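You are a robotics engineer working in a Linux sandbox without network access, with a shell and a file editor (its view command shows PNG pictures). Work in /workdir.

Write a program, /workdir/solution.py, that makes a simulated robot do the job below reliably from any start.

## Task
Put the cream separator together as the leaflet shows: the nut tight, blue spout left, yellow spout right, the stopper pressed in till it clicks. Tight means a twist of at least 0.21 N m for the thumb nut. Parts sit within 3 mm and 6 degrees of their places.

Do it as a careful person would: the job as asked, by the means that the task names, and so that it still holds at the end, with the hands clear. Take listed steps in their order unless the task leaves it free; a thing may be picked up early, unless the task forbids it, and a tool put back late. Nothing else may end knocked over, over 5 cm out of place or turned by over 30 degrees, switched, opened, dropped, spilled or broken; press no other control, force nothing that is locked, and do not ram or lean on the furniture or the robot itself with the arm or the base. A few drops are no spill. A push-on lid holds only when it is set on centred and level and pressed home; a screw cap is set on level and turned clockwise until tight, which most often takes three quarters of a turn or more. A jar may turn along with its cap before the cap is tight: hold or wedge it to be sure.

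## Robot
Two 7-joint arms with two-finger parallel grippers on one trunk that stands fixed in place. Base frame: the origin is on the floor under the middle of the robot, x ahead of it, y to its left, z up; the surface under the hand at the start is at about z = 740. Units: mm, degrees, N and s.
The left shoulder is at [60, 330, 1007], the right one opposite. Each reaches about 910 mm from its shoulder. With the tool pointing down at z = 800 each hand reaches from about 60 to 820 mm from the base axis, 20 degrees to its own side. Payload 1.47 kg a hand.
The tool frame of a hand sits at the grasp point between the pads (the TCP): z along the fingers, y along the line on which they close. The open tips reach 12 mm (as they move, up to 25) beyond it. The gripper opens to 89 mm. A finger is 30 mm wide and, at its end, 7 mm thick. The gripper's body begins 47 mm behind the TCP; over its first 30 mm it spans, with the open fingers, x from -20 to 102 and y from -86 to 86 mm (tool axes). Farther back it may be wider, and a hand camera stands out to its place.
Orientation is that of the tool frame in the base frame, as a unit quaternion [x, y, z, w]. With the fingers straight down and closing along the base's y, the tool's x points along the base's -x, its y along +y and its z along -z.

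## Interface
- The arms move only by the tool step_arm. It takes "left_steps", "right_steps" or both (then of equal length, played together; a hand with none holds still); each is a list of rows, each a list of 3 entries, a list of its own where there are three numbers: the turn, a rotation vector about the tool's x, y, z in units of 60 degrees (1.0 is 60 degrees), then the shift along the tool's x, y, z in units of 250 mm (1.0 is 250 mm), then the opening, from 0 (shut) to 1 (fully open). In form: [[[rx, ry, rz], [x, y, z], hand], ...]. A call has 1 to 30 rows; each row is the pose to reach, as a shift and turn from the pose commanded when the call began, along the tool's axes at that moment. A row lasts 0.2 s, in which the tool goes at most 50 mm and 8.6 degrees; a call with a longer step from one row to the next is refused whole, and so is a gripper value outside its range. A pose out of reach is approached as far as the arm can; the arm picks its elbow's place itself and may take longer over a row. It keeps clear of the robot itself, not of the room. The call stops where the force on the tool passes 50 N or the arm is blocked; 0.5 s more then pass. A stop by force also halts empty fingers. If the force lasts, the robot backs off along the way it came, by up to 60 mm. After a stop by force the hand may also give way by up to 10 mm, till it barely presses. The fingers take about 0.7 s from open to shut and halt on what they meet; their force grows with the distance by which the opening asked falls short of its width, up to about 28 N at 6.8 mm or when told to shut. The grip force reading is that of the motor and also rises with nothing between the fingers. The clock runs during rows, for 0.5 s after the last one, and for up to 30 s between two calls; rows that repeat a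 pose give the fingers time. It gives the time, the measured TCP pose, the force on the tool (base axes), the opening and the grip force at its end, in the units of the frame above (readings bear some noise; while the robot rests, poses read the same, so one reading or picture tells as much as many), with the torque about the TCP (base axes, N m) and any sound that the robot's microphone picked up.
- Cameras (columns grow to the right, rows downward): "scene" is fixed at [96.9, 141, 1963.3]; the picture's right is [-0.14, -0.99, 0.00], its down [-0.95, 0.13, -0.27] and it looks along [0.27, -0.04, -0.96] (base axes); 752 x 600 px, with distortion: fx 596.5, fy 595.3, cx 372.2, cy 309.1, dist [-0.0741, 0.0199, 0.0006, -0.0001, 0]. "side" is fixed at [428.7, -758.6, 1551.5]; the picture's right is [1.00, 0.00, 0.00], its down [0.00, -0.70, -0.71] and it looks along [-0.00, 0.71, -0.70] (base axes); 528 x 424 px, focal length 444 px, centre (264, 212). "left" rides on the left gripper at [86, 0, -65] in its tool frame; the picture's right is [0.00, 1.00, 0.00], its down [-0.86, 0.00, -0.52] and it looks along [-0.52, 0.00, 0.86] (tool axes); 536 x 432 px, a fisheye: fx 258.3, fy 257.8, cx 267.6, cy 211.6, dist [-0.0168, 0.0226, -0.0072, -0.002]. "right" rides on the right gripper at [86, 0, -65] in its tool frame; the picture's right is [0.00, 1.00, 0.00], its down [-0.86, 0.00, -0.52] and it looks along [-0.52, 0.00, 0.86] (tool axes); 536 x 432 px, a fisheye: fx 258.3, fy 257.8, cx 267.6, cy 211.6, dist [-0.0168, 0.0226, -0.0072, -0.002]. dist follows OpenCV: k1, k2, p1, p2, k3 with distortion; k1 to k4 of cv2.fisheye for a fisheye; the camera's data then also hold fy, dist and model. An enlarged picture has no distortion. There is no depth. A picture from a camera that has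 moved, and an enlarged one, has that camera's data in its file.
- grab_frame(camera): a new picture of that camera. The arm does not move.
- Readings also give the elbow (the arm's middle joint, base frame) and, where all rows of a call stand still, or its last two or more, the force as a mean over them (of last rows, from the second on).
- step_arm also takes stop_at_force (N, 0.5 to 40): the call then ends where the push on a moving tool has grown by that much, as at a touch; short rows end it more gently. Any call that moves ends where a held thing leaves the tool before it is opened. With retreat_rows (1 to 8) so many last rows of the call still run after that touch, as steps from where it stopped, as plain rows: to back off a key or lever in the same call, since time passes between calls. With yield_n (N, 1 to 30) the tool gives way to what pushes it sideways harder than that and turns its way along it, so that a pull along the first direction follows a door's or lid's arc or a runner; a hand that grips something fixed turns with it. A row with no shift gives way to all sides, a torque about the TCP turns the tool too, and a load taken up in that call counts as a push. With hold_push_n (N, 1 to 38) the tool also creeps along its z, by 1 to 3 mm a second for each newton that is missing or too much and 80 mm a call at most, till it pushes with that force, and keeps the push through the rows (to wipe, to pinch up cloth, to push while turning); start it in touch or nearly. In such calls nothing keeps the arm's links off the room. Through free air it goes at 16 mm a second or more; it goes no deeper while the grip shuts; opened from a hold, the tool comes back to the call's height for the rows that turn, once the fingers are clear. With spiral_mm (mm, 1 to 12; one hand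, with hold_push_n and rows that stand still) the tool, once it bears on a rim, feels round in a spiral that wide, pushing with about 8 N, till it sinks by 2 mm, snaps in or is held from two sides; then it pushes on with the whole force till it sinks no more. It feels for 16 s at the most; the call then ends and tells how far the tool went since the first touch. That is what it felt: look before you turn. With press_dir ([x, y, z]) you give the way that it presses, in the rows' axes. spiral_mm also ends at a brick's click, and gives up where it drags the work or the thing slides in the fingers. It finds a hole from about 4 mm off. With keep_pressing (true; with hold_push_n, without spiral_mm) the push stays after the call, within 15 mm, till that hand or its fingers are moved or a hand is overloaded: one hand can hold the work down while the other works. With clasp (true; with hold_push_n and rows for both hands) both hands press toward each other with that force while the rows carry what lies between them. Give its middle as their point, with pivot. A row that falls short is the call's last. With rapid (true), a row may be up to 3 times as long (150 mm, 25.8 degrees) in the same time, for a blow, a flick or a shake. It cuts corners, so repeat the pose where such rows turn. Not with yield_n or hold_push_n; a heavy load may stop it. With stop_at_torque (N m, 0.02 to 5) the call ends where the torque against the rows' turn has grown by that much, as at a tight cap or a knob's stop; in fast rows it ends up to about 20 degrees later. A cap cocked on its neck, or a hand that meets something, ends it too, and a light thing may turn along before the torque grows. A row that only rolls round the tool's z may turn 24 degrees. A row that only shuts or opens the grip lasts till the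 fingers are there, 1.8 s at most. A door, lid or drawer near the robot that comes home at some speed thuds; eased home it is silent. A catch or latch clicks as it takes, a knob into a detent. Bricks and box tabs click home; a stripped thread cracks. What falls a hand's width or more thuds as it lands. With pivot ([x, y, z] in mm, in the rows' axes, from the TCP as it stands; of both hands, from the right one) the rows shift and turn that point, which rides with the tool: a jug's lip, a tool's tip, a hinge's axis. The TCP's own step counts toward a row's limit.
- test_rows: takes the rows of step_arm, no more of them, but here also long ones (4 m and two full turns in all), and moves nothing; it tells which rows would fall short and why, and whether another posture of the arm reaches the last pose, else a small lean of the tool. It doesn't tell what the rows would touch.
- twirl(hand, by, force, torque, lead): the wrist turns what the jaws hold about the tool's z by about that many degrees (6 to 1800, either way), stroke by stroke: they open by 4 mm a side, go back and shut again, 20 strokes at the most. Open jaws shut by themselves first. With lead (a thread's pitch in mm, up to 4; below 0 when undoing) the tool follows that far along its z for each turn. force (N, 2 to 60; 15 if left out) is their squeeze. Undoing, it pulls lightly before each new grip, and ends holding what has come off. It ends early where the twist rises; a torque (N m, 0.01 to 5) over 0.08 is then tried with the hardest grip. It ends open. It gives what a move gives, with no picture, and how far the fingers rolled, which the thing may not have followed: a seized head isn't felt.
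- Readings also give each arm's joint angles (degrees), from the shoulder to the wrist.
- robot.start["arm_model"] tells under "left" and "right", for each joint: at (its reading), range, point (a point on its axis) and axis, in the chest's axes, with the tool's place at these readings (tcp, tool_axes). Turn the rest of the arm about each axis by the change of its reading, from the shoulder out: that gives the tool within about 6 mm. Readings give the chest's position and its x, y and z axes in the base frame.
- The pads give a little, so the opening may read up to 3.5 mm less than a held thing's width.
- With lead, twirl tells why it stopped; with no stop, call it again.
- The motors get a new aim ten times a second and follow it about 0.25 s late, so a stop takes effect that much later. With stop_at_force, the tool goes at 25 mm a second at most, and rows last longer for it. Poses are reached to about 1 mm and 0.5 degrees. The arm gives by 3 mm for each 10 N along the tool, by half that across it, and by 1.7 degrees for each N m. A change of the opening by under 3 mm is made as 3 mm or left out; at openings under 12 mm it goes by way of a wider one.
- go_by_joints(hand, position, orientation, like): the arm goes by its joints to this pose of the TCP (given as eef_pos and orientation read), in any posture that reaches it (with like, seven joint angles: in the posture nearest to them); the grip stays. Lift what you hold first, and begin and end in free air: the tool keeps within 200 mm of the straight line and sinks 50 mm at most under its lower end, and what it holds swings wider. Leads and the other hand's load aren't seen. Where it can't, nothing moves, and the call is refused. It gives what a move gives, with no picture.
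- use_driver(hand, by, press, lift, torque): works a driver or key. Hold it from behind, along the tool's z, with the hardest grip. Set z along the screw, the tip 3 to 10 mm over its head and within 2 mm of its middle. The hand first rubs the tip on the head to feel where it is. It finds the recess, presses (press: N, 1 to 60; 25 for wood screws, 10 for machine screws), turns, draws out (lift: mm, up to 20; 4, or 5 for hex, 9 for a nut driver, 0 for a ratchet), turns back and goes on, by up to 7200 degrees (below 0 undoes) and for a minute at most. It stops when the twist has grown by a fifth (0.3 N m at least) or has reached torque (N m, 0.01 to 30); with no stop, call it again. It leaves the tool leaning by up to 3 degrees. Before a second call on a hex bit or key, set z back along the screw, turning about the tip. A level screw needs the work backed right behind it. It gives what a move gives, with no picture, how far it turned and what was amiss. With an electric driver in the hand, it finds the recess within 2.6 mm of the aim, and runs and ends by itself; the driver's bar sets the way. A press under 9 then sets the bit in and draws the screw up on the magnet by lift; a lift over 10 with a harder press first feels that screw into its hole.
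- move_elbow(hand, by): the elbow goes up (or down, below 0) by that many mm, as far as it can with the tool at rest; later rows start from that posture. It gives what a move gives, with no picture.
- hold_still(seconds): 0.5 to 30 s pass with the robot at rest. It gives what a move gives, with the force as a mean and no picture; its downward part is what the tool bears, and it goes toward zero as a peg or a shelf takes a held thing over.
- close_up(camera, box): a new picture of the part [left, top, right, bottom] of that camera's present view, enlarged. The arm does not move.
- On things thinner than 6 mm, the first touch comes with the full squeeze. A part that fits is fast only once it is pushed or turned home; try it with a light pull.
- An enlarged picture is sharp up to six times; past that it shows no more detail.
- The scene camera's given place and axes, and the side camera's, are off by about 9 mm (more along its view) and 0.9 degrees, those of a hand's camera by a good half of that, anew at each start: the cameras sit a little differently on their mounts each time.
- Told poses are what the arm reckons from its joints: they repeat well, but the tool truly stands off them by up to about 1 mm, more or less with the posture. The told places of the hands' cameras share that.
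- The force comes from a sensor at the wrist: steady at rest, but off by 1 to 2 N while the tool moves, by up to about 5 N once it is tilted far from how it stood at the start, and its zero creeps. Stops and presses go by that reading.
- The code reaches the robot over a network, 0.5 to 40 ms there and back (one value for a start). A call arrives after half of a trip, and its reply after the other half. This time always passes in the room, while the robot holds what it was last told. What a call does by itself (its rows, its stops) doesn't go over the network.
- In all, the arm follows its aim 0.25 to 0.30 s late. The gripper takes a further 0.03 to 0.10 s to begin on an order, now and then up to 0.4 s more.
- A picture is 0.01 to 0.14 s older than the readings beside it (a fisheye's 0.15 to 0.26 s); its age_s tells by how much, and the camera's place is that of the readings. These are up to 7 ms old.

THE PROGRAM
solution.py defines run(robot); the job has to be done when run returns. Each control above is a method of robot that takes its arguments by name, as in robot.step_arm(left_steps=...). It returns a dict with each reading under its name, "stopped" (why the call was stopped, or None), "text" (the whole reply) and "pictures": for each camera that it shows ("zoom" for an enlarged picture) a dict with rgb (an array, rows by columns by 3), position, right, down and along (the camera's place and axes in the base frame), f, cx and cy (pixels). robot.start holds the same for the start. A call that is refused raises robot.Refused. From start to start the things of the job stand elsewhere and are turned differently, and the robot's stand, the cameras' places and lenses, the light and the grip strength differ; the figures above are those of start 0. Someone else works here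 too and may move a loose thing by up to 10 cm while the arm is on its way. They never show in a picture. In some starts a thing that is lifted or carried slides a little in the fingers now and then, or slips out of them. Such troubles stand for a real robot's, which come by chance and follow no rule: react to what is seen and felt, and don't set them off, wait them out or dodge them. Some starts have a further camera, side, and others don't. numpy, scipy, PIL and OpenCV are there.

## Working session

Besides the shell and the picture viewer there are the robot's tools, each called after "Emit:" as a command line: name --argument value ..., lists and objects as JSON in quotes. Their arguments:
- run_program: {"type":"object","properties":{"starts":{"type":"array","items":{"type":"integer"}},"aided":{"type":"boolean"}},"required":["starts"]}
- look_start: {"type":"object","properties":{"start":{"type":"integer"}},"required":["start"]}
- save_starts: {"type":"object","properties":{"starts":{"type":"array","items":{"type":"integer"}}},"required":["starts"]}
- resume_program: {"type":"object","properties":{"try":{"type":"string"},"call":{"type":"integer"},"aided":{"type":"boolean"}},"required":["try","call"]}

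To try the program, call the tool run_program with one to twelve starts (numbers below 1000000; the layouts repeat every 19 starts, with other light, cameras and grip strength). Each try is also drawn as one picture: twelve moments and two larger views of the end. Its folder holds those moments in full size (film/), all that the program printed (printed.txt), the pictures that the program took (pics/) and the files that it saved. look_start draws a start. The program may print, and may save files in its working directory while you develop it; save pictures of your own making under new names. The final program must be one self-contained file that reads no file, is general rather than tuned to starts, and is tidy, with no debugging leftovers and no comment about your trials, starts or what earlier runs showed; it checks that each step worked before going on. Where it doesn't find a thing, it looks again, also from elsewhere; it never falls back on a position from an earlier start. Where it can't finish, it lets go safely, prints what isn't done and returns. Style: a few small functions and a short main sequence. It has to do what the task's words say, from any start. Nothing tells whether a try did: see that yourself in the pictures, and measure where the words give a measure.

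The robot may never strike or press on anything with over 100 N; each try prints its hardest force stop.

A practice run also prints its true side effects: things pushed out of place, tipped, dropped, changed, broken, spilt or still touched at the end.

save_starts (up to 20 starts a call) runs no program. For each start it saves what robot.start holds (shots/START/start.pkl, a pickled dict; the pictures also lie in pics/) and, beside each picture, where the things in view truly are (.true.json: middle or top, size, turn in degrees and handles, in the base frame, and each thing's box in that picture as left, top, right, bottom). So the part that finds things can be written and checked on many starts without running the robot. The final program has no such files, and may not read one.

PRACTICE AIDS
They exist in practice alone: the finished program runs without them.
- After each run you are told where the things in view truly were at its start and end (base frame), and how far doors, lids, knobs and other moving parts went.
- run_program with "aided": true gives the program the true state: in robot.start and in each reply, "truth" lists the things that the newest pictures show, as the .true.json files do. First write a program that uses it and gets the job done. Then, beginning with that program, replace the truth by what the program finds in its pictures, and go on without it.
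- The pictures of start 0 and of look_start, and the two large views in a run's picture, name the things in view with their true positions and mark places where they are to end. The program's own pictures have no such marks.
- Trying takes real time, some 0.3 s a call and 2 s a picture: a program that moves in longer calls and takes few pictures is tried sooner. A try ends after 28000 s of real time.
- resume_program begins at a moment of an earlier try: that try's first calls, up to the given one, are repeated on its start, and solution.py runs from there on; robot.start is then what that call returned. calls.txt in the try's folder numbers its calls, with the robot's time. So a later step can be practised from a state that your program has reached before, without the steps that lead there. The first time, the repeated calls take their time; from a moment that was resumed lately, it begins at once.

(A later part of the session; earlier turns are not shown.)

```bash
cd /workdir && cat runs/015_start19/dbg.txt
```

```text
survey [430.3 99.8]0.1 [429.8 99.3]-0.0 leaf[705 440] miank60 blout38 booot34 yeout33 boood32 flber28 taper27 ruing26 mioat26 taock24 brone23 thnut23 stone20 stone20 stone20
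== bowl foot call 63 t 87 cpu 66
 plan right tw-48 tilt0 [316 180 775] tw-4 tilt0 [430 100 829]
 hover p16 ev44 d[-0.9 -0.5 0.0 0.0 0.0 0.0] err[-0.1 -0.4 0.0] lean0/0
 down [0.3 -0.1 0.3 -0.1 0.2 -0.2]
 held p17 ev36 d[0.1 0.7 -0.7 -0.0 -0.0 0.0] err[-0.2 -1.1 1.1] lean0/1 w48.4
 lower [-0.8 -0.1 0.1]
 inspect p18 ev39 d[-0.1 0.1 0.9 0.0 0.0 -0.0] err[-0.4 -0.5 0.9] lean0/0
 SEATED 
== rubber ring call 87 t 163 cpu 73
 plan left tw90 tilt35 [396 331 771] tw35 tilt35 [429 73 835]
 hover p20 ev29 d[-0.2 0.4 0.0 0.0 0.0 0.0] err[0.3 -0.1 0.0] lean0/0
 down [0.1 -0.0 -0.3 0.2 -0.0 0.2]
 held p21 ev23 d[2.0 0.1 4.3 8.3 -2.5 -0.0] err[0.3 0.1 -0.8] lean7/4 w4.3
 held p22 ev18 d[0.2 0.2 -0.3 -0.0 -0.0 -0.0] err[0.7 -0.1 -0.3] lean0/3 w4.3
 lower [0.2 0.0 -0.3]
 inspect p23 ev23 d[-0.7 0.4 -1.0 8.4 3.9 -0.1] err[0.8 -0.4 -1.1] lean9/0
 NOT SEATED 
== steel cone call 112 t 204 cpu 80
 plan left tw-3 tilt0 [404 440 776] tw2 tilt0 [430 100 852]
 hover p25 ev34 d[0.2 0.2 0.0 0.0 0.0 0.0] err[0.7 0.4 -0.2] lean0/0
 down [0.4 0.4 0.1 0.2 0.3 -0.1]
 held p26 ev19 d[0.9 0.0 -0.3 -0.0 -0.0 -0.0] err[1.5 -0.4 0.4] lean0/0 w20.9
 lower [0.3 -0.3 1.6]
 inspect p27 ev20 d[0.2 -0.5 1.0 0.0 0.0 0.0] err[0.5 -0.7 1.0] lean0/0
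 SEATED 
== steel cone call 132 t 236 cpu 86
 plan left tw-5 tilt0 [433 590 776] tw2 tilt0 [430 100 860]
 hover p29 ev35 d[0.0 0.2 0.0 0.0 0.0 0.0] err[0.5 0.1 -0.2] lean0/0
 down [0.2 -0.7 0.6 0.0 -0.1 -0.3]
 held p30 ev19 d[0.7 -0.7 0.3 -0.0 -0.0 0.0] err[0.4 -0.8 0.3] lean0/0 w20.9
 lower [0.1 -0.3 2.1]
 inspect p31 ev20 d[-0.4 0.0 0.5 0.0 0.0 0.0] err[-0.2 -0.1 0.2] lean0/1
 SEATED 
== steel cone call 153 t 272 cpu 92
 plan left tw-61 tilt0 [719 162 776] tw2 tilt0 [430 100 869]
 hover p33 ev34 d[0.1 -0.1 0.0 0.0 0.0 0.0] err[0.5 -0.6 -0.2] lean0/0
 down [-0.1 0.4 -0.0 0.1 -0.1 0.0]
 held p34 ev19 d[0.3 -0.3 0.1 0.0 -0.0 -0.0] err[0.2 0.1 -0.3] lean0/0 w20.9
 lower [-0.1 -0.4 2.1]
 inspect p35 ev22 d[-0.3 -0.1 0.8 0.8 0.9 -0.0] err[0.1 -0.4 -0.8] lean1/1
 SEATED 
== brass cone call 173 t 304 cpu 99
 plan left tw-4 tilt0 [468 361 776] tw2 tilt0 [430 100 878]
 hover p37 ev33 d[0.2 0.3 0.0 0.0 0.0 0.0] err[0.0 -0.5 -0.2] lean0/0
 down [-0.3 0.0 0.1 0.1 0.2 0.0]
 held p38 ev20 d[1.0 -0.3 -0.3 0.0 0.0 0.0] err[0.5 -0.3 0.5] lean1/1 w20.9
 lower [0.5 -0.4 2.6]
 inspect p39 ev18 d[-0.3 0.3 1.0 0.0 0.0 0.0] err[-0.1 0.1 0.1] lean0/1
 SEATED 
== bowl hood call 193 t 334 cpu 105
 plan right tw3 tilt0 [257 293 775] tw-4 tilt0 [430 100 847]
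 hover p41 ev30 d[-0.5 -0.9 0.0 0.0 0.0 0.0] err[0.3 -1.4 0.0] lean0/0
 down [0.1 -0.2 -0.1 0.1 0.1 -0.2]
 held p42 ev35 d[0.9 0.5 -1.1 -0.1 -0.2 -0.0] err[0.1 -0.6 0.9] lean0/0 w56.9
 lower [1.0 0.1 2.8]
 inspect p43 ev31 d[-0.2 -0.5 1.0 0.0 0.0 -0.0] err[-0.5 -1.2 0.0] lean0/0
 SEATED 
== thumb nut call 214 t 370 cpu 111
 plan left tw108 tilt0 [420 211 768] tw2 tilt0 [430 100 896]
 hover p45 ev17 d[0.2 0.7 0.0 0.0 0.0 0.0] err[0.3 0.9 0.5] lean0/0
 down [0.2 -0.0 -0.0 0.1 -0.2 -0.2]
 held p46 ev18 d[0.7 -0.5 -0.7 -0.0 -0.0 0.0] err[1.2 -1.2 1.2] lean0/0 w29.2
 lower [0.9 -0.5 2.9]
 twirl [-0.3 0.5 160.1] None
 twirl [-0.4 -0.0 156.5] None
 twirl [-0.1 0.3 155.9] the twist at the wrist rose to the torque asked for
 inspect p47 ev16 d[0.1 -0.5 1.0 0.0 0.0 0.0] err[0.4 -0.7 0.5] lean0/0
 SEATED 
== blue spout call 238 t 553 cpu 117
 plan left tw-63 tilt0 [300 -42 799] tw-105 tilt0 [395 135 849]
 hover p49 ev55 d[-0.5 0.0 0.0 0.0 0.0 0.0] err[0.2 0.1 0.5] lean0/0
 down [-0.1 0.4 0.6 -0.2 0.0 -0.0]
 held p50 ev47 d[0.2 1.2 0.4 -3.7 0.1 -0.0] err[-0.4 -0.0 -0.2] lean4/4 w9.2
 held p51 ev48 d[-0.6 -0.2 -0.2 -0.0 0.0 0.0] err[-0.1 -0.3 0.5] lean0/0 w9.2
 lower [0.1 0.0 1.5]
 inspect p52 ev42 d[-0.3 -0.3 0.1 0.0 0.0 1.0] err[-0.6 -0.2 -0.4] lean0/0
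 SEATED 
== yellow spout call 262 t 590 cpu 126
 plan right tw26 tilt0 [445 -75 796] tw6 tilt0 [387 125 891]
 hover p54 ev55 d[-0.0 0.4 0.0 0.0 0.0 0.0] err[0.0 -0.5 0.0] lean0/0
 down [-0.2 -0.0 -0.7 -0.1 -0.1 -0.0]
 held p55 ev47 d[-1.2 0.1 -1.3 4.5 0.2 -0.0] err[0.5 -0.9 -0.0] lean5/4 w9.2
 held p56 ev46 d[0.0 -0.6 0.3 0.0 0.0 -0.0] err[1.2 -0.1 -0.1] lean0/0 w9.2
 lower [0.6 -0.7 1.2]
 inspect p57 ev37 d[0.7 -1.1 0.5 0.0 0.0 1.0] err[1.0 -0.9 0.5] lean0/0
 SEATED 
== float chamber call 286 t 627 cpu 134
 plan right tw-4 tilt0 [391 -394 790] tw1 tilt0 [466 65 927]
 hover p59 ev49 d[0.3 0.3 0.0 0.0 0.0 0.0] err[-1.1 -0.0 0.0] lean0/0
 down [0.4 0.3 0.4 -0.1 -0.1 -0.3]
 held p60 ev42 d[1.0 1.8 -0.6 -4.3 -0.0 0.0] err[0.6 -0.1 0.6] lean4/4 w9.2
 held p61 ev42 d[0.3 0.3 0.1 0.0 -0.0 -0.0] err[0.6 -1.0 -0.1] lean0/0 w9.2
 lower [0.1 0.1 1.0]
 inspect p62 ev50 d[-0.2 -0.4 0.2 0.0 0.0 -0.0] err[0.5 -1.0 0.2] lean0/0
 SEATED 
== milk float call 309 t 662 cpu 141
 plan left tw-26 tilt-22 [282 438 782] tw2 tilt-22 [438 95 931]
 hover p64 ev17 d[0.4 0.7 0.0 0.0 0.0 0.0] err[0.6 -0.1 0.0] lean0/0
 down [-0.2 -0.0 0.6 -0.1 -0.0 0.1]
 held p65 ev16 d[-1.6 -1.1 1.2 -0.9 1.0 0.0] err[-0.2 0.2 -0.8] lean1/1 w13.7
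 lower [-0.3 -0.1 0.2]
 inspect p66 ev21 d[-2.2 0.9 -2.3 0.3 -0.3 -0.0] err[-2.0 0.7 -2.3] lean0/0
 SEATED 
== milk tank call 331 t 695 cpu 145
 plan right tw-0 tilt0 [650 -328 823] tw3 tilt0 [479 51 996]
 hover p68 ev72 d[0.4 0.1 0.0 0.0 0.0 0.0] err[-0.8 -0.0 0.5] lean0/0
 down [-0.2 -0.9 0.2 0.5 -0.0 0.1]
 held p69 ev63 d[-0.1 -0.0 -0.3 -0.0 -0.0 -0.0] err[0.3 -1.1 -0.0] lean0/0 w5.2
 lower [0.1 -0.0 1.2]
 inspect p70 ev82 d[0.4 0.1 0.4 0.0 0.0 -0.0] err[0.1 -0.5 -0.1] lean0/0
 SEATED 
== tank stopper call 352 t 726 cpu 149
 plan left tw39 tilt15 [686 110 770]
 hover p72 ev13 d[-1.5 -0.8 -0.0 -0.0 -0.0 0.3] err[-0.5 -0.6 -5.2] lean93/88
 hover2 p72 ev26 d[1.5 0.5 -0.0 0.0 -0.0 -0.1] err[1.0 -0.1 -5.2] lean93/88
 down [-0.5 0.1 0.3 0.2 -0.0 -0.1]
 held p73 ev6 d[2.2 -0.0 -4.4 0.1 -4.1 -0.0] err[0.4 0.7 -0.8] lean41/40 w6.8
!! tank stopper: it is not seen in the fingers (call 369, pic 73)
 plan left tw40 tilt15 [686 110 770]
 hover p75 ev15 d[-1.9 0.2 0.0 0.0 0.0 0.1] err[-1.2 0.4 -4.9] lean93/88
 hover2 p75 ev26 d[2.0 -0.7 0.0 0.0 -0.0 -0.7] err[0.6 0.2 -4.9] lean93/88
 down [0.3 -0.8 0.1 0.1 -0.0 -0.3]
 held p76 ev6 d[-0.1 -1.0 -0.7 -0.0 0.0 -0.0] err[-0.4 -2.7 -2.4] lean45/40 w6.8
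!! tank stopper: it is not seen in the fingers (call 391, pic 76)
 plan left tw37 tilt15 [685 112 770]
 hover p78 ev12 d[-4.2 1.5 -0.0 0.0 -0.0 4.0] err[-2.3 -1.7 -3.6] lean94/88
!! tank stopper: it is no longer where it was (call 406, pic 78)
 plan left tw38 tilt15 [685 113 770]
 hover p80 ev14 d[-2.0 -0.6 0.0 0.0 -0.0 0.2] err[-0.9 -0.4 -4.9] lean94/88
 hover2 p80 ev25 d[1.5 0.9 -0.0 -0.0 -0.0 0.3] err[0.6 0.3 -4.9] lean94/88
 down [0.2 0.0 0.0 -0.1 0.2 0.1]
 held p81 ev6 d[-0.4 0.6 -0.7 -0.0 0.0 0.0] err[0.7 -3.5 -2.9] lean45/39 w6.8
!! tank stopper: it is not seen in the fingers (call 424, pic 81)
 plan left tw36 tilt15 [685 111 773]
 hover p83 ev13 d[0.9 4.2 0.0 0.0 -0.0 2.6] err[2.5 1.5 3.4] lean104/88
 hover2 p83 ev27 d[-0.4 -2.6 -11.1 -2.1 6.9 -1.7] err[0.8 -0.2 -2.6] lean97/88
 down [0.4 -0.5 -0.7 0.3 0.0 -0.1]
 held p84 ev6 d[1.6 -0.8 -3.7 -1.8 -10.2 0.0] err[0.4 1.6 0.4] lean35/36 w6.8
!! tank stopper: it is not seen in the fingers (call 446, pic 84)
  call 455: thud None
!! Stopped: the tank stopper could not be put on. (call 455, pic 84)
!! Not done: tank stopper (call 455, pic 84)
```

```bash
cd /workdir && cat runs/015_start21/dbg.txt
```

```text
survey [479.9 -100.5]0.1 [480.3 -100.9]0.0 leaf[769 152] miank46 boood39 booot31 stone27 blout27 ruing25 brone24 mioat24 stone24 taock23 thnut20 taper20 yeout20 stone18 flber16
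== bowl foot call 64 t 87 cpu 71
 plan left tw2 tilt0 [324 -157 775] tw1 tilt0 [480 -100 829]
 hover p16 ev42 d[-0.4 0.2 0.0 0.0 0.0 0.0] err[0.2 -0.4 0.0] lean0/0
 down [-0.3 0.3 0.2 -0.5 0.1 -0.3]
 held p17 ev34 d[-0.4 0.6 -0.2 0.0 -0.0 0.0] err[-0.8 -0.4 -0.7] lean0/0 w48.3
 lower [0.3 -0.1 0.5]
 inspect p18 ev38 d[-0.0 -0.0 -0.5 0.0 0.0 0.0] err[-0.1 -0.5 -0.5] lean0/0
 SEATED 
== rubber ring call 87 t 157 cpu 78
 plan right tw-46 tilt35 [361 -19 771] tw-2 tilt35 [465 -78 835]
 hover p20 ev25 d[-0.0 0.5 0.0 0.0 0.0 0.0] err[0.0 -1.0 0.0] lean0/0
 down [-0.1 -0.1 -0.1 0.2 0.2 -0.2]
 held p21 ev17 d[-1.3 1.4 4.2 -3.4 -2.8 -0.1] err[0.2 -1.3 -3.1] lean4/0 w3.5
 held p22 ev14 d[-0.0 0.0 0.2 0.0 -0.0 -0.0] err[0.6 -1.4 -3.3] lean0/4 w3.5
 lower [0.3 0.5 0.3]
 inspect p23 ev24 d[-0.0 0.4 0.4 0.0 0.0 0.0] err[0.2 -0.5 0.4] lean0/0
 SEATED 
== steel cone call 111 t 194 cpu 85
 plan left tw-1 tilt0 [378 251 776] tw1 tilt0 [480 -100 852]
 hover p25 ev31 d[0.1 0.2 0.0 0.0 0.0 0.0] err[-0.5 -0.6 -0.2] lean0/0
 down [-0.6 -0.8 0.3 -0.1 0.0 0.1]
 held p26 ev19 d[-0.6 0.2 -0.6 -0.0 0.0 -0.0] err[-0.3 0.1 0.2] lean0/0 w20.8
 lower [0.1 -0.6 1.1]
 inspect p27 ev20 d[0.7 -1.0 1.0 0.0 0.0 0.0] err[0.6 -0.4 1.0] lean0/1
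 SEATED 
== steel cone call 132 t 227 cpu 91
 plan right tw3 tilt0 [353 120 776] tw1 tilt0 [480 -100 860]
 hover p29 ev26 d[0.2 0.3 0.0 0.0 0.0 0.0] err[0.4 -0.1 -0.2] lean0/0
 down [-0.5 0.2 0.9 0.3 0.0 0.2]
 held p30 ev17 d[0.9 0.5 0.7 -0.0 0.0 0.0] err[1.2 0.3 1.1] lean0/1 w20.3
 lower [0.5 0.5 2.4]
 inspect p31 ev16 d[-1.0 -0.3 -0.3 0.0 0.0 0.0] err[0.2 -1.2 -0.5] lean0/1
 SEATED 
== steel cone call 154 t 264 cpu 97
 plan right tw50 tilt0 [469 17 776] tw1 tilt0 [480 -100 869]
 hover p33 ev27 d[0.3 0.5 0.0 0.0 0.0 0.0] err[0.8 -0.1 -0.2] lean0/0
 down [-0.3 0.4 -0.2 0.0 -0.2 0.1]
 held p34 ev18 d[1.2 0.4 -0.6 -0.0 0.0 -0.0] err[0.5 -0.5 0.3] lean0/0 w20.3
 lower [0.5 0.2 2.4]
 inspect p35 ev15 d[-0.4 -0.1 0.5 0.0 0.0 0.0] err[-0.1 -1.0 -0.0] lean0/1
 SEATED 
== brass cone call 174 t 294 cpu 103
 plan left tw-5 tilt0 [510 124 776] tw1 tilt0 [480 -100 878]
 hover p37 ev32 d[0.3 0.1 0.0 0.0 0.0 0.0] err[-0.1 -0.6 -0.2] lean0/0
 down [-0.4 0.4 0.1 -0.0 -0.1 0.1]
!! brass cone: the fingers shut to 0.0 mm and not to 21 mm (call 185, pic 37)
 plan left tw-0 tilt0 [519 210 776] tw1 tilt0 [480 -100 878]
 hover p39 ev32 d[-0.1 0.2 0.0 0.0 0.0 0.0] err[0.2 -0.3 -0.2] lean0/0
 down [-0.3 0.0 0.5 -0.0 -0.2 0.1]
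 held p40 ev21 d[0.0 1.1 -0.5 -0.0 -0.0 0.0] err[-0.6 -0.1 -0.5] lean0/0 w20.8
 lower [-0.3 -0.3 1.8]
 inspect p41 ev19 d[-0.4 0.1 1.0 0.0 0.0 0.0] err[-0.5 -0.4 0.1] lean0/0
 SEATED 
== bowl hood call 209 t 350 cpu 114
 plan left tw-4 tilt-8 [346 349 775] tw1 tilt-8 [482 -103 847]
 hover p43 ev38 d[-0.2 0.5 0.0 0.0 0.0 0.0] err[0.3 -0.4 0.0] lean0/0
 down [-0.4 -0.3 -0.2 0.2 -0.3 -0.2]
 held p44 ev35 d[-0.5 -0.1 -0.7 0.0 -0.0 0.0] err[-0.7 -0.3 -0.6] lean0/0 w57.9
 lower [0.5 -0.3 0.9]
 inspect p45 ev35 d[0.6 -0.5 0.5 0.0 0.0 0.0] err[-0.5 0.0 -0.5] lean0/0
 SEATED 
== thumb nut call 229 t 383 cpu 120
 plan right tw54 tilt0 [542 16 768] tw1 tilt0 [480 -100 896]
 hover p47 ev15 d[-0.1 0.8 0.0 0.0 0.0 0.0] err[0.5 -0.1 0.5] lean0/0
 down [-0.0 -0.3 0.2 0.2 0.3 0.2]
 held p48 ev14 d[1.3 -0.6 -0.2 -0.0 -0.0 0.0] err[0.6 0.2 0.3] lean0/0 w29.1
 lower [0.4 0.7 2.2]
 twirl [-0.7 0.1 160.8] None
 twirl [-0.5 0.6 156.6] None
 twirl [-0.3 0.8 155.5] the twist at the wrist rose to the torque asked for
 inspect p49 ev17 d[0.4 1.1 1.0 0.0 0.0 0.0] err[0.7 0.2 1.5] lean0/0
 SEATED 
== blue spout call 253 t 573 cpu 126
 plan right tw-71 tilt0 [377 -266 799] tw92 tilt0 [437 -126 849]
 hover p51 ev37 d[-0.1 0.2 0.0 0.0 0.0 0.0] err[0.6 -0.9 0.5] lean0/0
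 down [0.7 -0.1 0.0 0.1 -0.2 0.1]
 held p52 ev34 d[0.9 -0.8 -0.0 5.2 -0.3 0.0] err[-0.2 -0.7 -0.9] lean5/5 w8.8
 held p53 ev33 d[-0.7 0.2 0.4 0.0 -0.0 0.0] err[0.4 -0.2 -1.0] lean0/0 w8.8
 lower [0.2 0.5 0.2]
 inspect p54 ev23 d[-0.3 -0.1 0.1 0.0 0.0 1.0] err[-0.6 -0.8 -0.4] lean0/0
 SEATED 
== yellow spout call 277 t 613 cpu 134
 plan right tw3 tilt0 [655 -147 796] tw-19 tilt0 [467 -52 891]
 hover p56 ev39 d[0.1 0.3 0.0 0.0 0.0 -0.0] err[0.4 -1.1 0.0] lean0/0
 down [-0.2 -0.2 0.1 0.3 0.1 -0.0]
 held p57 ev30 d[-0.5 -0.1 0.4 4.9 -0.6 0.0] err[1.0 -1.4 -0.2] lean5/5 w9.1
 held p58 ev29 d[-0.3 -0.9 0.5 0.0 -0.0 -0.0] err[0.4 -0.8 0.5] lean0/1 w9.1
 lower [-0.8 -0.2 -0.2]
 inspect p59 ev23 d[-0.4 -0.1 -0.4 0.0 0.0 2.0] err[2.0 -1.2 -0.4] lean0/0
 SEATED 
== float chamber call 300 t 647 cpu 142
 plan right tw5 tilt0 [398 -455 790] tw-5 tilt0 [455 -57 927]
 hover p61 ev31 d[0.0 0.4 0.0 0.0 0.0 0.0] err[-0.4 -0.6 0.0] lean0/0
 down [0.8 -1.6 1.0 0.1 0.2 0.2]
 held p62 ev26 d[1.0 -2.9 1.0 3.9 0.5 0.0] err[0.4 0.0 -0.4] lean4/4 w8.8
 held p63 ev24 d[0.1 -0.2 0.4 -0.0 0.0 -0.0] err[0.4 0.0 -0.8] lean0/0 w8.8
 lower [-0.0 -0.2 0.9]
 inspect p64 ev30 d[0.6 -0.6 -0.0 0.0 0.0 0.0] err[0.8 -0.5 -0.0] lean0/0
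 SEATED 
== milk float call 323 t 681 cpu 149
 plan left tw-5 tilt8 [654 49 780] tw1 tilt8 [477 -98 929]
 hover p66 ev18 d[0.3 0.3 0.0 0.0 0.0 0.0] err[-0.1 -0.7 0.0] lean0/0
 down [0.8 0.1 0.3 -0.2 0.1 0.1]
 held p67 ev16 d[-2.1 0.3 1.9 -0.9 4.5 0.0] err[-0.3 0.2 -2.3] lean4/0 w13.6
 held p68 ev15 d[0.1 0.4 0.1 0.0 0.0 -0.0] err[-1.5 0.7 -2.6] lean0/4 w13.6
 lower [0.3 -0.2 -0.0]
 inspect p69 ev17 d[0.4 -0.1 -3.3 -0.1 -0.4 0.0] err[-0.8 0.5 -3.3] lean0/0
 SEATED 
== milk tank call 348 t 716 cpu 154
 plan right tw-1 tilt0 [587 -626 823] tw-5 tilt0 [498 -167 996]
 hover p71 ev51 d[-0.1 0.3 0.0 0.0 0.0 0.0] err[-0.4 -0.2 0.5] lean0/0
 down [-0.4 0.0 0.2 -0.0 -0.1 0.1]
 held p72 ev43 d[-1.3 2.3 0.7 0.0 -0.0 -0.0] err[0.0 -1.0 0.3] lean0/0 w3.5
 lower [0.3 -0.5 0.3]
 inspect p73 ev60 d[1.2 0.1 -0.0 0.0 0.0 0.0] err[0.5 -0.8 -0.5] lean0/0
 SEATED 
== tank stopper call 369 t 746 cpu 159
 plan right tw-6 tilt22 [724 -22 771]
 hover p75 ev16 d[-0.2 -0.7 0.0 -0.0 -0.0 0.8] err[-1.6 -1.5 -7.0] lean85/88
 hover2 p75 ev17 d[0.4 0.2 0.0 -0.0 -0.0 -0.0] err[-1.3 -1.4 -7.0] lean85/88
  call 379: None stopped in row 6 (right hand): the arm was blocked (hand on something outside); the commanded pose is now the 
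!! tank stopper: the fingers met something on their way down (call 379, pic 75)
 plan right tw-6 tilt22 [724 -22 771]
 hover p77 ev16 d[-2.3 -2.1 0.0 0.0 -0.0 1.0] err[-3.5 -2.5 -8.5] lean87/88
 hover2 p77 ev18 d[2.1 1.4 6.2 0.0 -0.1 -0.2] err[-1.4 -1.2 -2.3] lean87/88
 down [0.8 -0.2 -0.4 -0.2 0.0 0.1]
 held p78 ev17 d[0.9 0.3 -0.6 0.0 -0.0 -0.0] err[0.7 -0.7 -2.7] lean45/46 w6.4
 held p79 ev17 d[-0.4 0.2 -1.2 0.4 -2.0 0.0] err[0.3 0.2 -0.6] lean47/46 w21.6
 held p80 ev16 d[0.5 0.1 0.7 -0.0 0.0 0.0] err[0.5 -0.5 -0.7] lean0/1 w21.6
 lower [0.2 0.8 11.1]
  call 418: None stopped in row 3 (left hand): it sank and bears again, or is held from two sides; the commanded pose is now th
 spiral [0.3 1.0 0.6]
 press 15 [0.3 0.5 -51.1] False
 press 26 [0.3 0.1 -71.9] False
 press 38 [0.5 -0.2 -72.0] False
!! tank stopper: the stopper does not click (call 427, pic 80)
 plan right tw68 tilt-0 [443 92 774]
 hover p82 ev-1 d[-0.8 -7.5 0.0 -0.0 -0.0 -5.0] err[-55.0 170.6 -172.7] lean85/88
!! tank stopper: it is no longer where it was (call 440, pic 82)
 plan right tw-30 tilt-0 [389 -303 773]
 hover p84 ev-0 d[-7.1 4.6 0.0 0.0 0.0 -7.6] err[-119.0 -196.3 -174.0] lean83/88
!! tank stopper: it is no longer where it was (call 451, pic 84)
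!! tank stopper: no hand can get at it (call 460, pic 86)
!! Stopped: the tank stopper could not be put on. (call 462, pic 86)
!! Not done: tank stopper (call 462, pic 86)
```

```bash
cd /workdir && wc src/*.py && cat src/80_job.py
```

```text
   75   261  2019 src/10_geom.py
  107   818  5914 src/20_shapes.py
  190  1027  8786 src/30_vision.py
  143   786  6498 src/40_find.py
  139   768  6682 src/50_arm.py
  110   622  5196 src/60_bench.py
   93   678  5035 src/70_plan.py
  246  1303 10551 src/80_job.py
   49   252  3389 src/hook.py
 1152  6515 54070 total
# ----------------------------------------------------------------- the job

@dataclass
class Step:
    name: str
    shape: Shape
    seat: float  # the height of the part's underside over the table, once it is home
    yaw: float = 0.0
    short: float = 0.0  # how far over its seat the hand leaves it

    def place(self, base):
        return base @ shift(z=self.seat) @ turn(z=self.yaw)


STEPS = [Step("bowl foot", FOOT, 54, short=8), Step("rubber ring", RING, 64, short=13),
         Step("steel cone", CONE, 75.3), Step("steel cone", CONE, 84),
         Step("steel cone", CONE, 92.7), Step("brass cone", CONE, 101.4),
         Step("bowl hood", HOOD, 72), Step("thumb nut", NUT, 128, short=8),
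         Step("blue spout", BLUE, 50, yaw=90), Step("yellow spout", YELLOW, 95, yaw=-90),
         Step("float chamber", CHAMBER, 137), Step("milk float", FLOAT, 149),
         Step("milk tank", TANK, 173), Step("tank stopper", STOPPER, 186.5)]


def portrait(arm, shape, pose):
    """A close picture of a thing that is expected at this pose."""
    return arm.snap(moved(pose, (0, 0, shape.height / 2)), max(shape.radius, shape.height / 2) + 35)


def pick(bench, arm, thing, hand, width, earlier):
    """Takes a last look at a thing from just above, and grips it."""
    shape, arm.opening = thing.shape, width + PLAY
    arm.travel(raised(shift(z=45) @ thing.pose @ hand, TABLE + 100), bench.clear)
    picture = portrait(arm, shape, thing.pose)
    middle = shift(*thing.middle) @ turn(z=heading(thing.pose[:3, 2]))
    lying = lean(thing.pose) > 45
    seen = Thing(shape, *fit(shape, [picture], thing.pose, (8, 8, 0, 0, 0, 8 * lying), middle))
    dbg('hover', seen, thing.pose)  # DEV
    if seen.evidence < SURE:
        raise Trouble("it is no longer where it was")
    thing.pose = seen.pose
    if lying:
        thing.pose, _ = refit(shape, [picture, *earlier], seen.pose, (2, 2, 0, 0, 0, 2),
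                              (5, 5, 6, 0, 10, 3), middle)
        dbg('hover2', thing, seen.pose)  # DEV
    if arm.feel(thing.pose @ hand, 4) > 2.5:
        raise Trouble("the fingers met something on their way down")
    dbg('down', between(thing.pose @ hand, arm.pose))  # DEV
    hand = np.linalg.inv(thing.pose) @ arm.pose
    arm.seize(width)
    return hand


def look_in_hand(arm, shape, hand):
    """The hand's pose in the frame of the part that it holds, which may have slid or sagged."""
    pose, tips = arm.pose @ np.linalg.inv(hand), arm.pose @ shift(z=18)
    sag = 9 if GRIPS[shape].wall else 3
    seen = Thing(shape, *refit(shape, [portrait(arm, shape, pose)], pose, (3, 3, 0.7, 0, 0, 0),
                               (9, 3, 8, sag, 18, 0), tips))
    dbg('held', seen, pose, tips, w=arm.width)  # DEV
    if seen.evidence < SURE - 3:
        raise Trouble("it is not seen in the fingers")
    return np.linalg.inv(seen.pose) @ arm.pose


def lower(bench, arm, step, place, hand):
    """Brings the held part level over its place and lets it down until it bears."""
    above = raised(place, bench.top + 20)
    arm.travel(above @ hand, (above @ hand)[2, 3])
    for _ in range(3):
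        for _ in range(3):
            hand = look_in_hand(arm, step.shape, hand)
            steady = np.abs(between(arm.pose, above @ hand)).max() < 3
            arm.move(shift(z=-12 * steady) @ above @ hand, 15)
            if steady:
                break
        goal = raised(shift(z=step.short - 1) @ place @ hand, TABLE + BASE.height - 44)
        left = arm.feel(goal, 5)
        dbg('lower', arm.pose[:3, 3] - goal[:3, 3])  # DEV
        if left > 3.5 and step.shape is not RING:
            arm.push(8, 3, spiral_mm=3)
            left = arm.feel(goal, 7)
            dbg('spiral', arm.pose[:3, 3] - goal[:3, 3])  # DEV
        if left < 3.5 + 2 * (step.shape is RING):
            return
        arm.move(above @ hand, 15)
    raise Trouble("it does not go down onto its seat")


def let_go(bench, arm):
    arm.jaws(min(89, max(13, arm.width + 9)))
    arm.rise(max(bench.clear, arm.pose[2, 3] + 50))


def upright_hand(bench, x, y, z):
    """The arm that best reaches a point of the base's frame from straight above, and its pose."""
    arm = bench.nearest(bench.base)
    point = moved(arm.base, (x, y, z))
    return arm, shift(*point) @ downward(heading(point - arm.shoulder))


def tighten(bench, arm):
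    """Screws down the nut that stands on the spindle's thread."""
    if lean(arm.pose) < 178 or apart(arm.pose, arm.base) > 1.5:
        let_go(bench, arm)
        arm, hand = upright_hand(bench, 0, 0, 137 + GRIPS[NUT].hand(0, 0)[2, 3])
        bench.use(arm).opening = GRIPS[NUT].width + PLAY
        arm.travel(shift(z=30) @ hand, bench.clear)
        arm.feel(hand, 4)
    arm.taken_at = None
    for _ in range(7):
        stopped = arm.read(arm.robot.twirl(hand=arm.side, by=1800, force=15, torque=0.3, lead=1.5))
        dbg('twirl', arm.pose[:3, 3] - arm.base[:3, 3], stopped)  # DEV
        arm.opening = arm.width
        if "torque asked" in str(stopped):
            return arm
    raise Trouble("the nut does not get tight")


def inspect(arm, step):
    """The part as it lies on the separator, and whether that is its place."""
    place, shape = step.place(arm.base), step.shape
    tubed = shape in (BLUE, YELLOW)
    picture = arm.snap(moved(place, (25, 0, 30)), 120) if tubed else portrait(arm, shape, place)
    seen = Thing(shape, *refit(shape, [picture], place, (3, 3, 1, 0, 0, 0), (5, 5, 9, 12, 12, 0),
                               shift(*place[:3, 3])), step.name)
    if tubed:
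        seen.pose, _ = find_tube([picture], seen.pose, 1 if shape is BLUE else -1)
    dbg('inspect', seen, place)  # DEV
    _, _, high, _, _, turned = between(place, seen.pose)
    seated = apart(seen.pose, place) < 2.5 and high < 2.5 and lean(seen.pose) < 3 and abs(turned) < 4.5
    return seen, seated


def hand_over(bench, giver, hand):
    """Passes the stopper to the other hand, which takes its knob from behind."""
    taker, base = bench.other(giver), bench.base
    x, y = base[0, 3] - 60, base[1, 3] - 300 * np.sign(base[1, 3] - 10 * giver.sign)
    seat = raised(STEPS[-1].place(taker.base), bench.top + 20)
    azimuth = heading(seat[:3, 3] - taker.shoulder)
    tilt = min((0, 15), key=lambda t: taker.strain(seat @ GRIPS[STOPPER].hand(azimuth, t)) + t / 3)
    offered = shift(x, y, TABLE + 170) @ turn(z=90 * giver.sign) @ turn(y=-45) @ shift(z=-34)
    hand = turn(z=180 - heading(hand[:3, 2])) @ hand
    knob = GRIPS[STOPPER].hand(180 * (hand[2, 0] > 0), tilt)  # keeps the two cameras apart
    giver.travel(offered @ hand, bench.clear + 25)
    hand = look_in_hand(giver, STOPPER, hand)
    giver.move(offered @ hand)
    grasp = shift(*(taker.base - giver.base)[:3, 3]) @ offered @ knob
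    taker.opening = 50
    taker.travel(grasp @ shift(z=-45), bench.clear + 25)
    if taker.feel(grasp, 5) > 4:
        raise Trouble("the other hand met something on its way to the knob")
    taker.seize(GRIPS[STOPPER].width)
    giver.jaws(35)
    giver.move(giver.pose @ shift(z=-70), 15)
    bench.park(giver)
    return taker, turn(z=azimuth - 180 * (hand[2, 0] > 0)) @ look_in_hand(taker, STOPPER, knob)


def press_home(bench, arm, place):
    """Presses the stopper's knob with the shut fingers until it clicks."""
    arm.jaws(0)
    hand = shift(*moved(place, (0, 0, STOPPER.height + finger_length(0))))
    hand = hand @ downward(heading(arm.pose[:3, 0]))
    arm.move(shift(z=12) @ hand, 15)
    arm.feel(shift(z=-4) @ hand, 5)
    for force in (15, 26, 38):
        if not arm.heard_snap:
            arm.push(force, 10)
            dbg('press', force, arm.pose[:3, 3] - hand[:3, 3], arm.heard_snap)  # DEV
    if not arm.heard_snap:
        raise Trouble("the stopper does not click")


def fit_part(bench, step, thing, pictures):
    """Fetches a part and puts it on; gives the arm that ends over it."""
    if lean(thing.pose) > 45:
        arm, hand = choose_shaft_grip(bench, thing)
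        dbg('plan', arm, thing.pose @ hand)  # DEV
        arm, hand = hand_over(bench, arm, pick(bench, arm, thing, hand, SHAFT_WIDTH, pictures))
        spin = np.eye(4)
    else:
        arm, hand, spin = choose_grip(bench, thing, step.place(bench.base))
        dbg('plan', arm, thing.pose @ hand, step.place(bench.base) @ spin @ hand)  # DEV
        hand = pick(bench, arm, thing, hand, GRIPS[step.shape].width, pictures)
    place = step.place(arm.base) @ spin
    if step.shape is STOPPER:
        place[:2, 3] += (bench.built[-1].pose - bench.base)[:2, 3]
    arm.heard_snap = False
    lower(bench, arm, step, place, hand)
    if step.shape is NUT:
        arm = tighten(bench, arm)
    let_go(bench, arm)
    if step.shape is STOPPER:
        press_home(bench, arm, place)
        arm.opening = 60
        arm.rise(arm.pose[2, 3] + 50)
    return arm


def recover(bench):
    """Sets down what the hands hold, and lifts them clear."""
    for arm in sorted(bench.arms, key=lambda arm: arm.taken_at is not None):
        try:
            if arm.taken_at is not None and arm.width > 1:
                bench.use(arm).travel(shift(z=25) @ arm.taken_at, bench.clear + 50)
                arm.feel(arm.taken_at, 4)
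        except Trouble:
            pass
        arm.jaws(min(89, arm.width + 10))
        arm.rise(bench.clear)


def do_step(bench, step):
    """Puts one part in its place, trying again where that goes wrong."""
    for _ in range(5):
        try:
            thing, pictures = bench.locate(step.name)
            arm = fit_part(bench, step, thing, pictures)
            seen, seated = inspect(arm, step)
            if seen.evidence > SURE - 4:
                dbg('SEATED' if seated else 'NOT SEATED')  # DEV
                seen.pose = bench.base @ np.linalg.inv(arm.base) @ seen.pose
                bench.loose.remove(thing)
                bench.built.append(seen)
                return
        except Trouble as trouble:
            print(f"{step.name}: {trouble}")
            recover(bench)
    raise Trouble(f"the {step.name} could not be put on")


def run(robot):
    bench = Bench(robot)
    try:
        bench.survey()
        dbg('survey', bench)  # DEV
        for step in STEPS:
            dbg('step', step, bench)  # DEV
            do_step(bench, step)
        print("The separator is put together.")
    except (Trouble, robot.Refused) as trouble:
        print(f"Stopped: {trouble}.")
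        print("Not done:", ", ".join(step.name for step in STEPS[len(bench.built):]))
        recover(bench)
    for arm in bench.arms:
        bench.park(arm)
```

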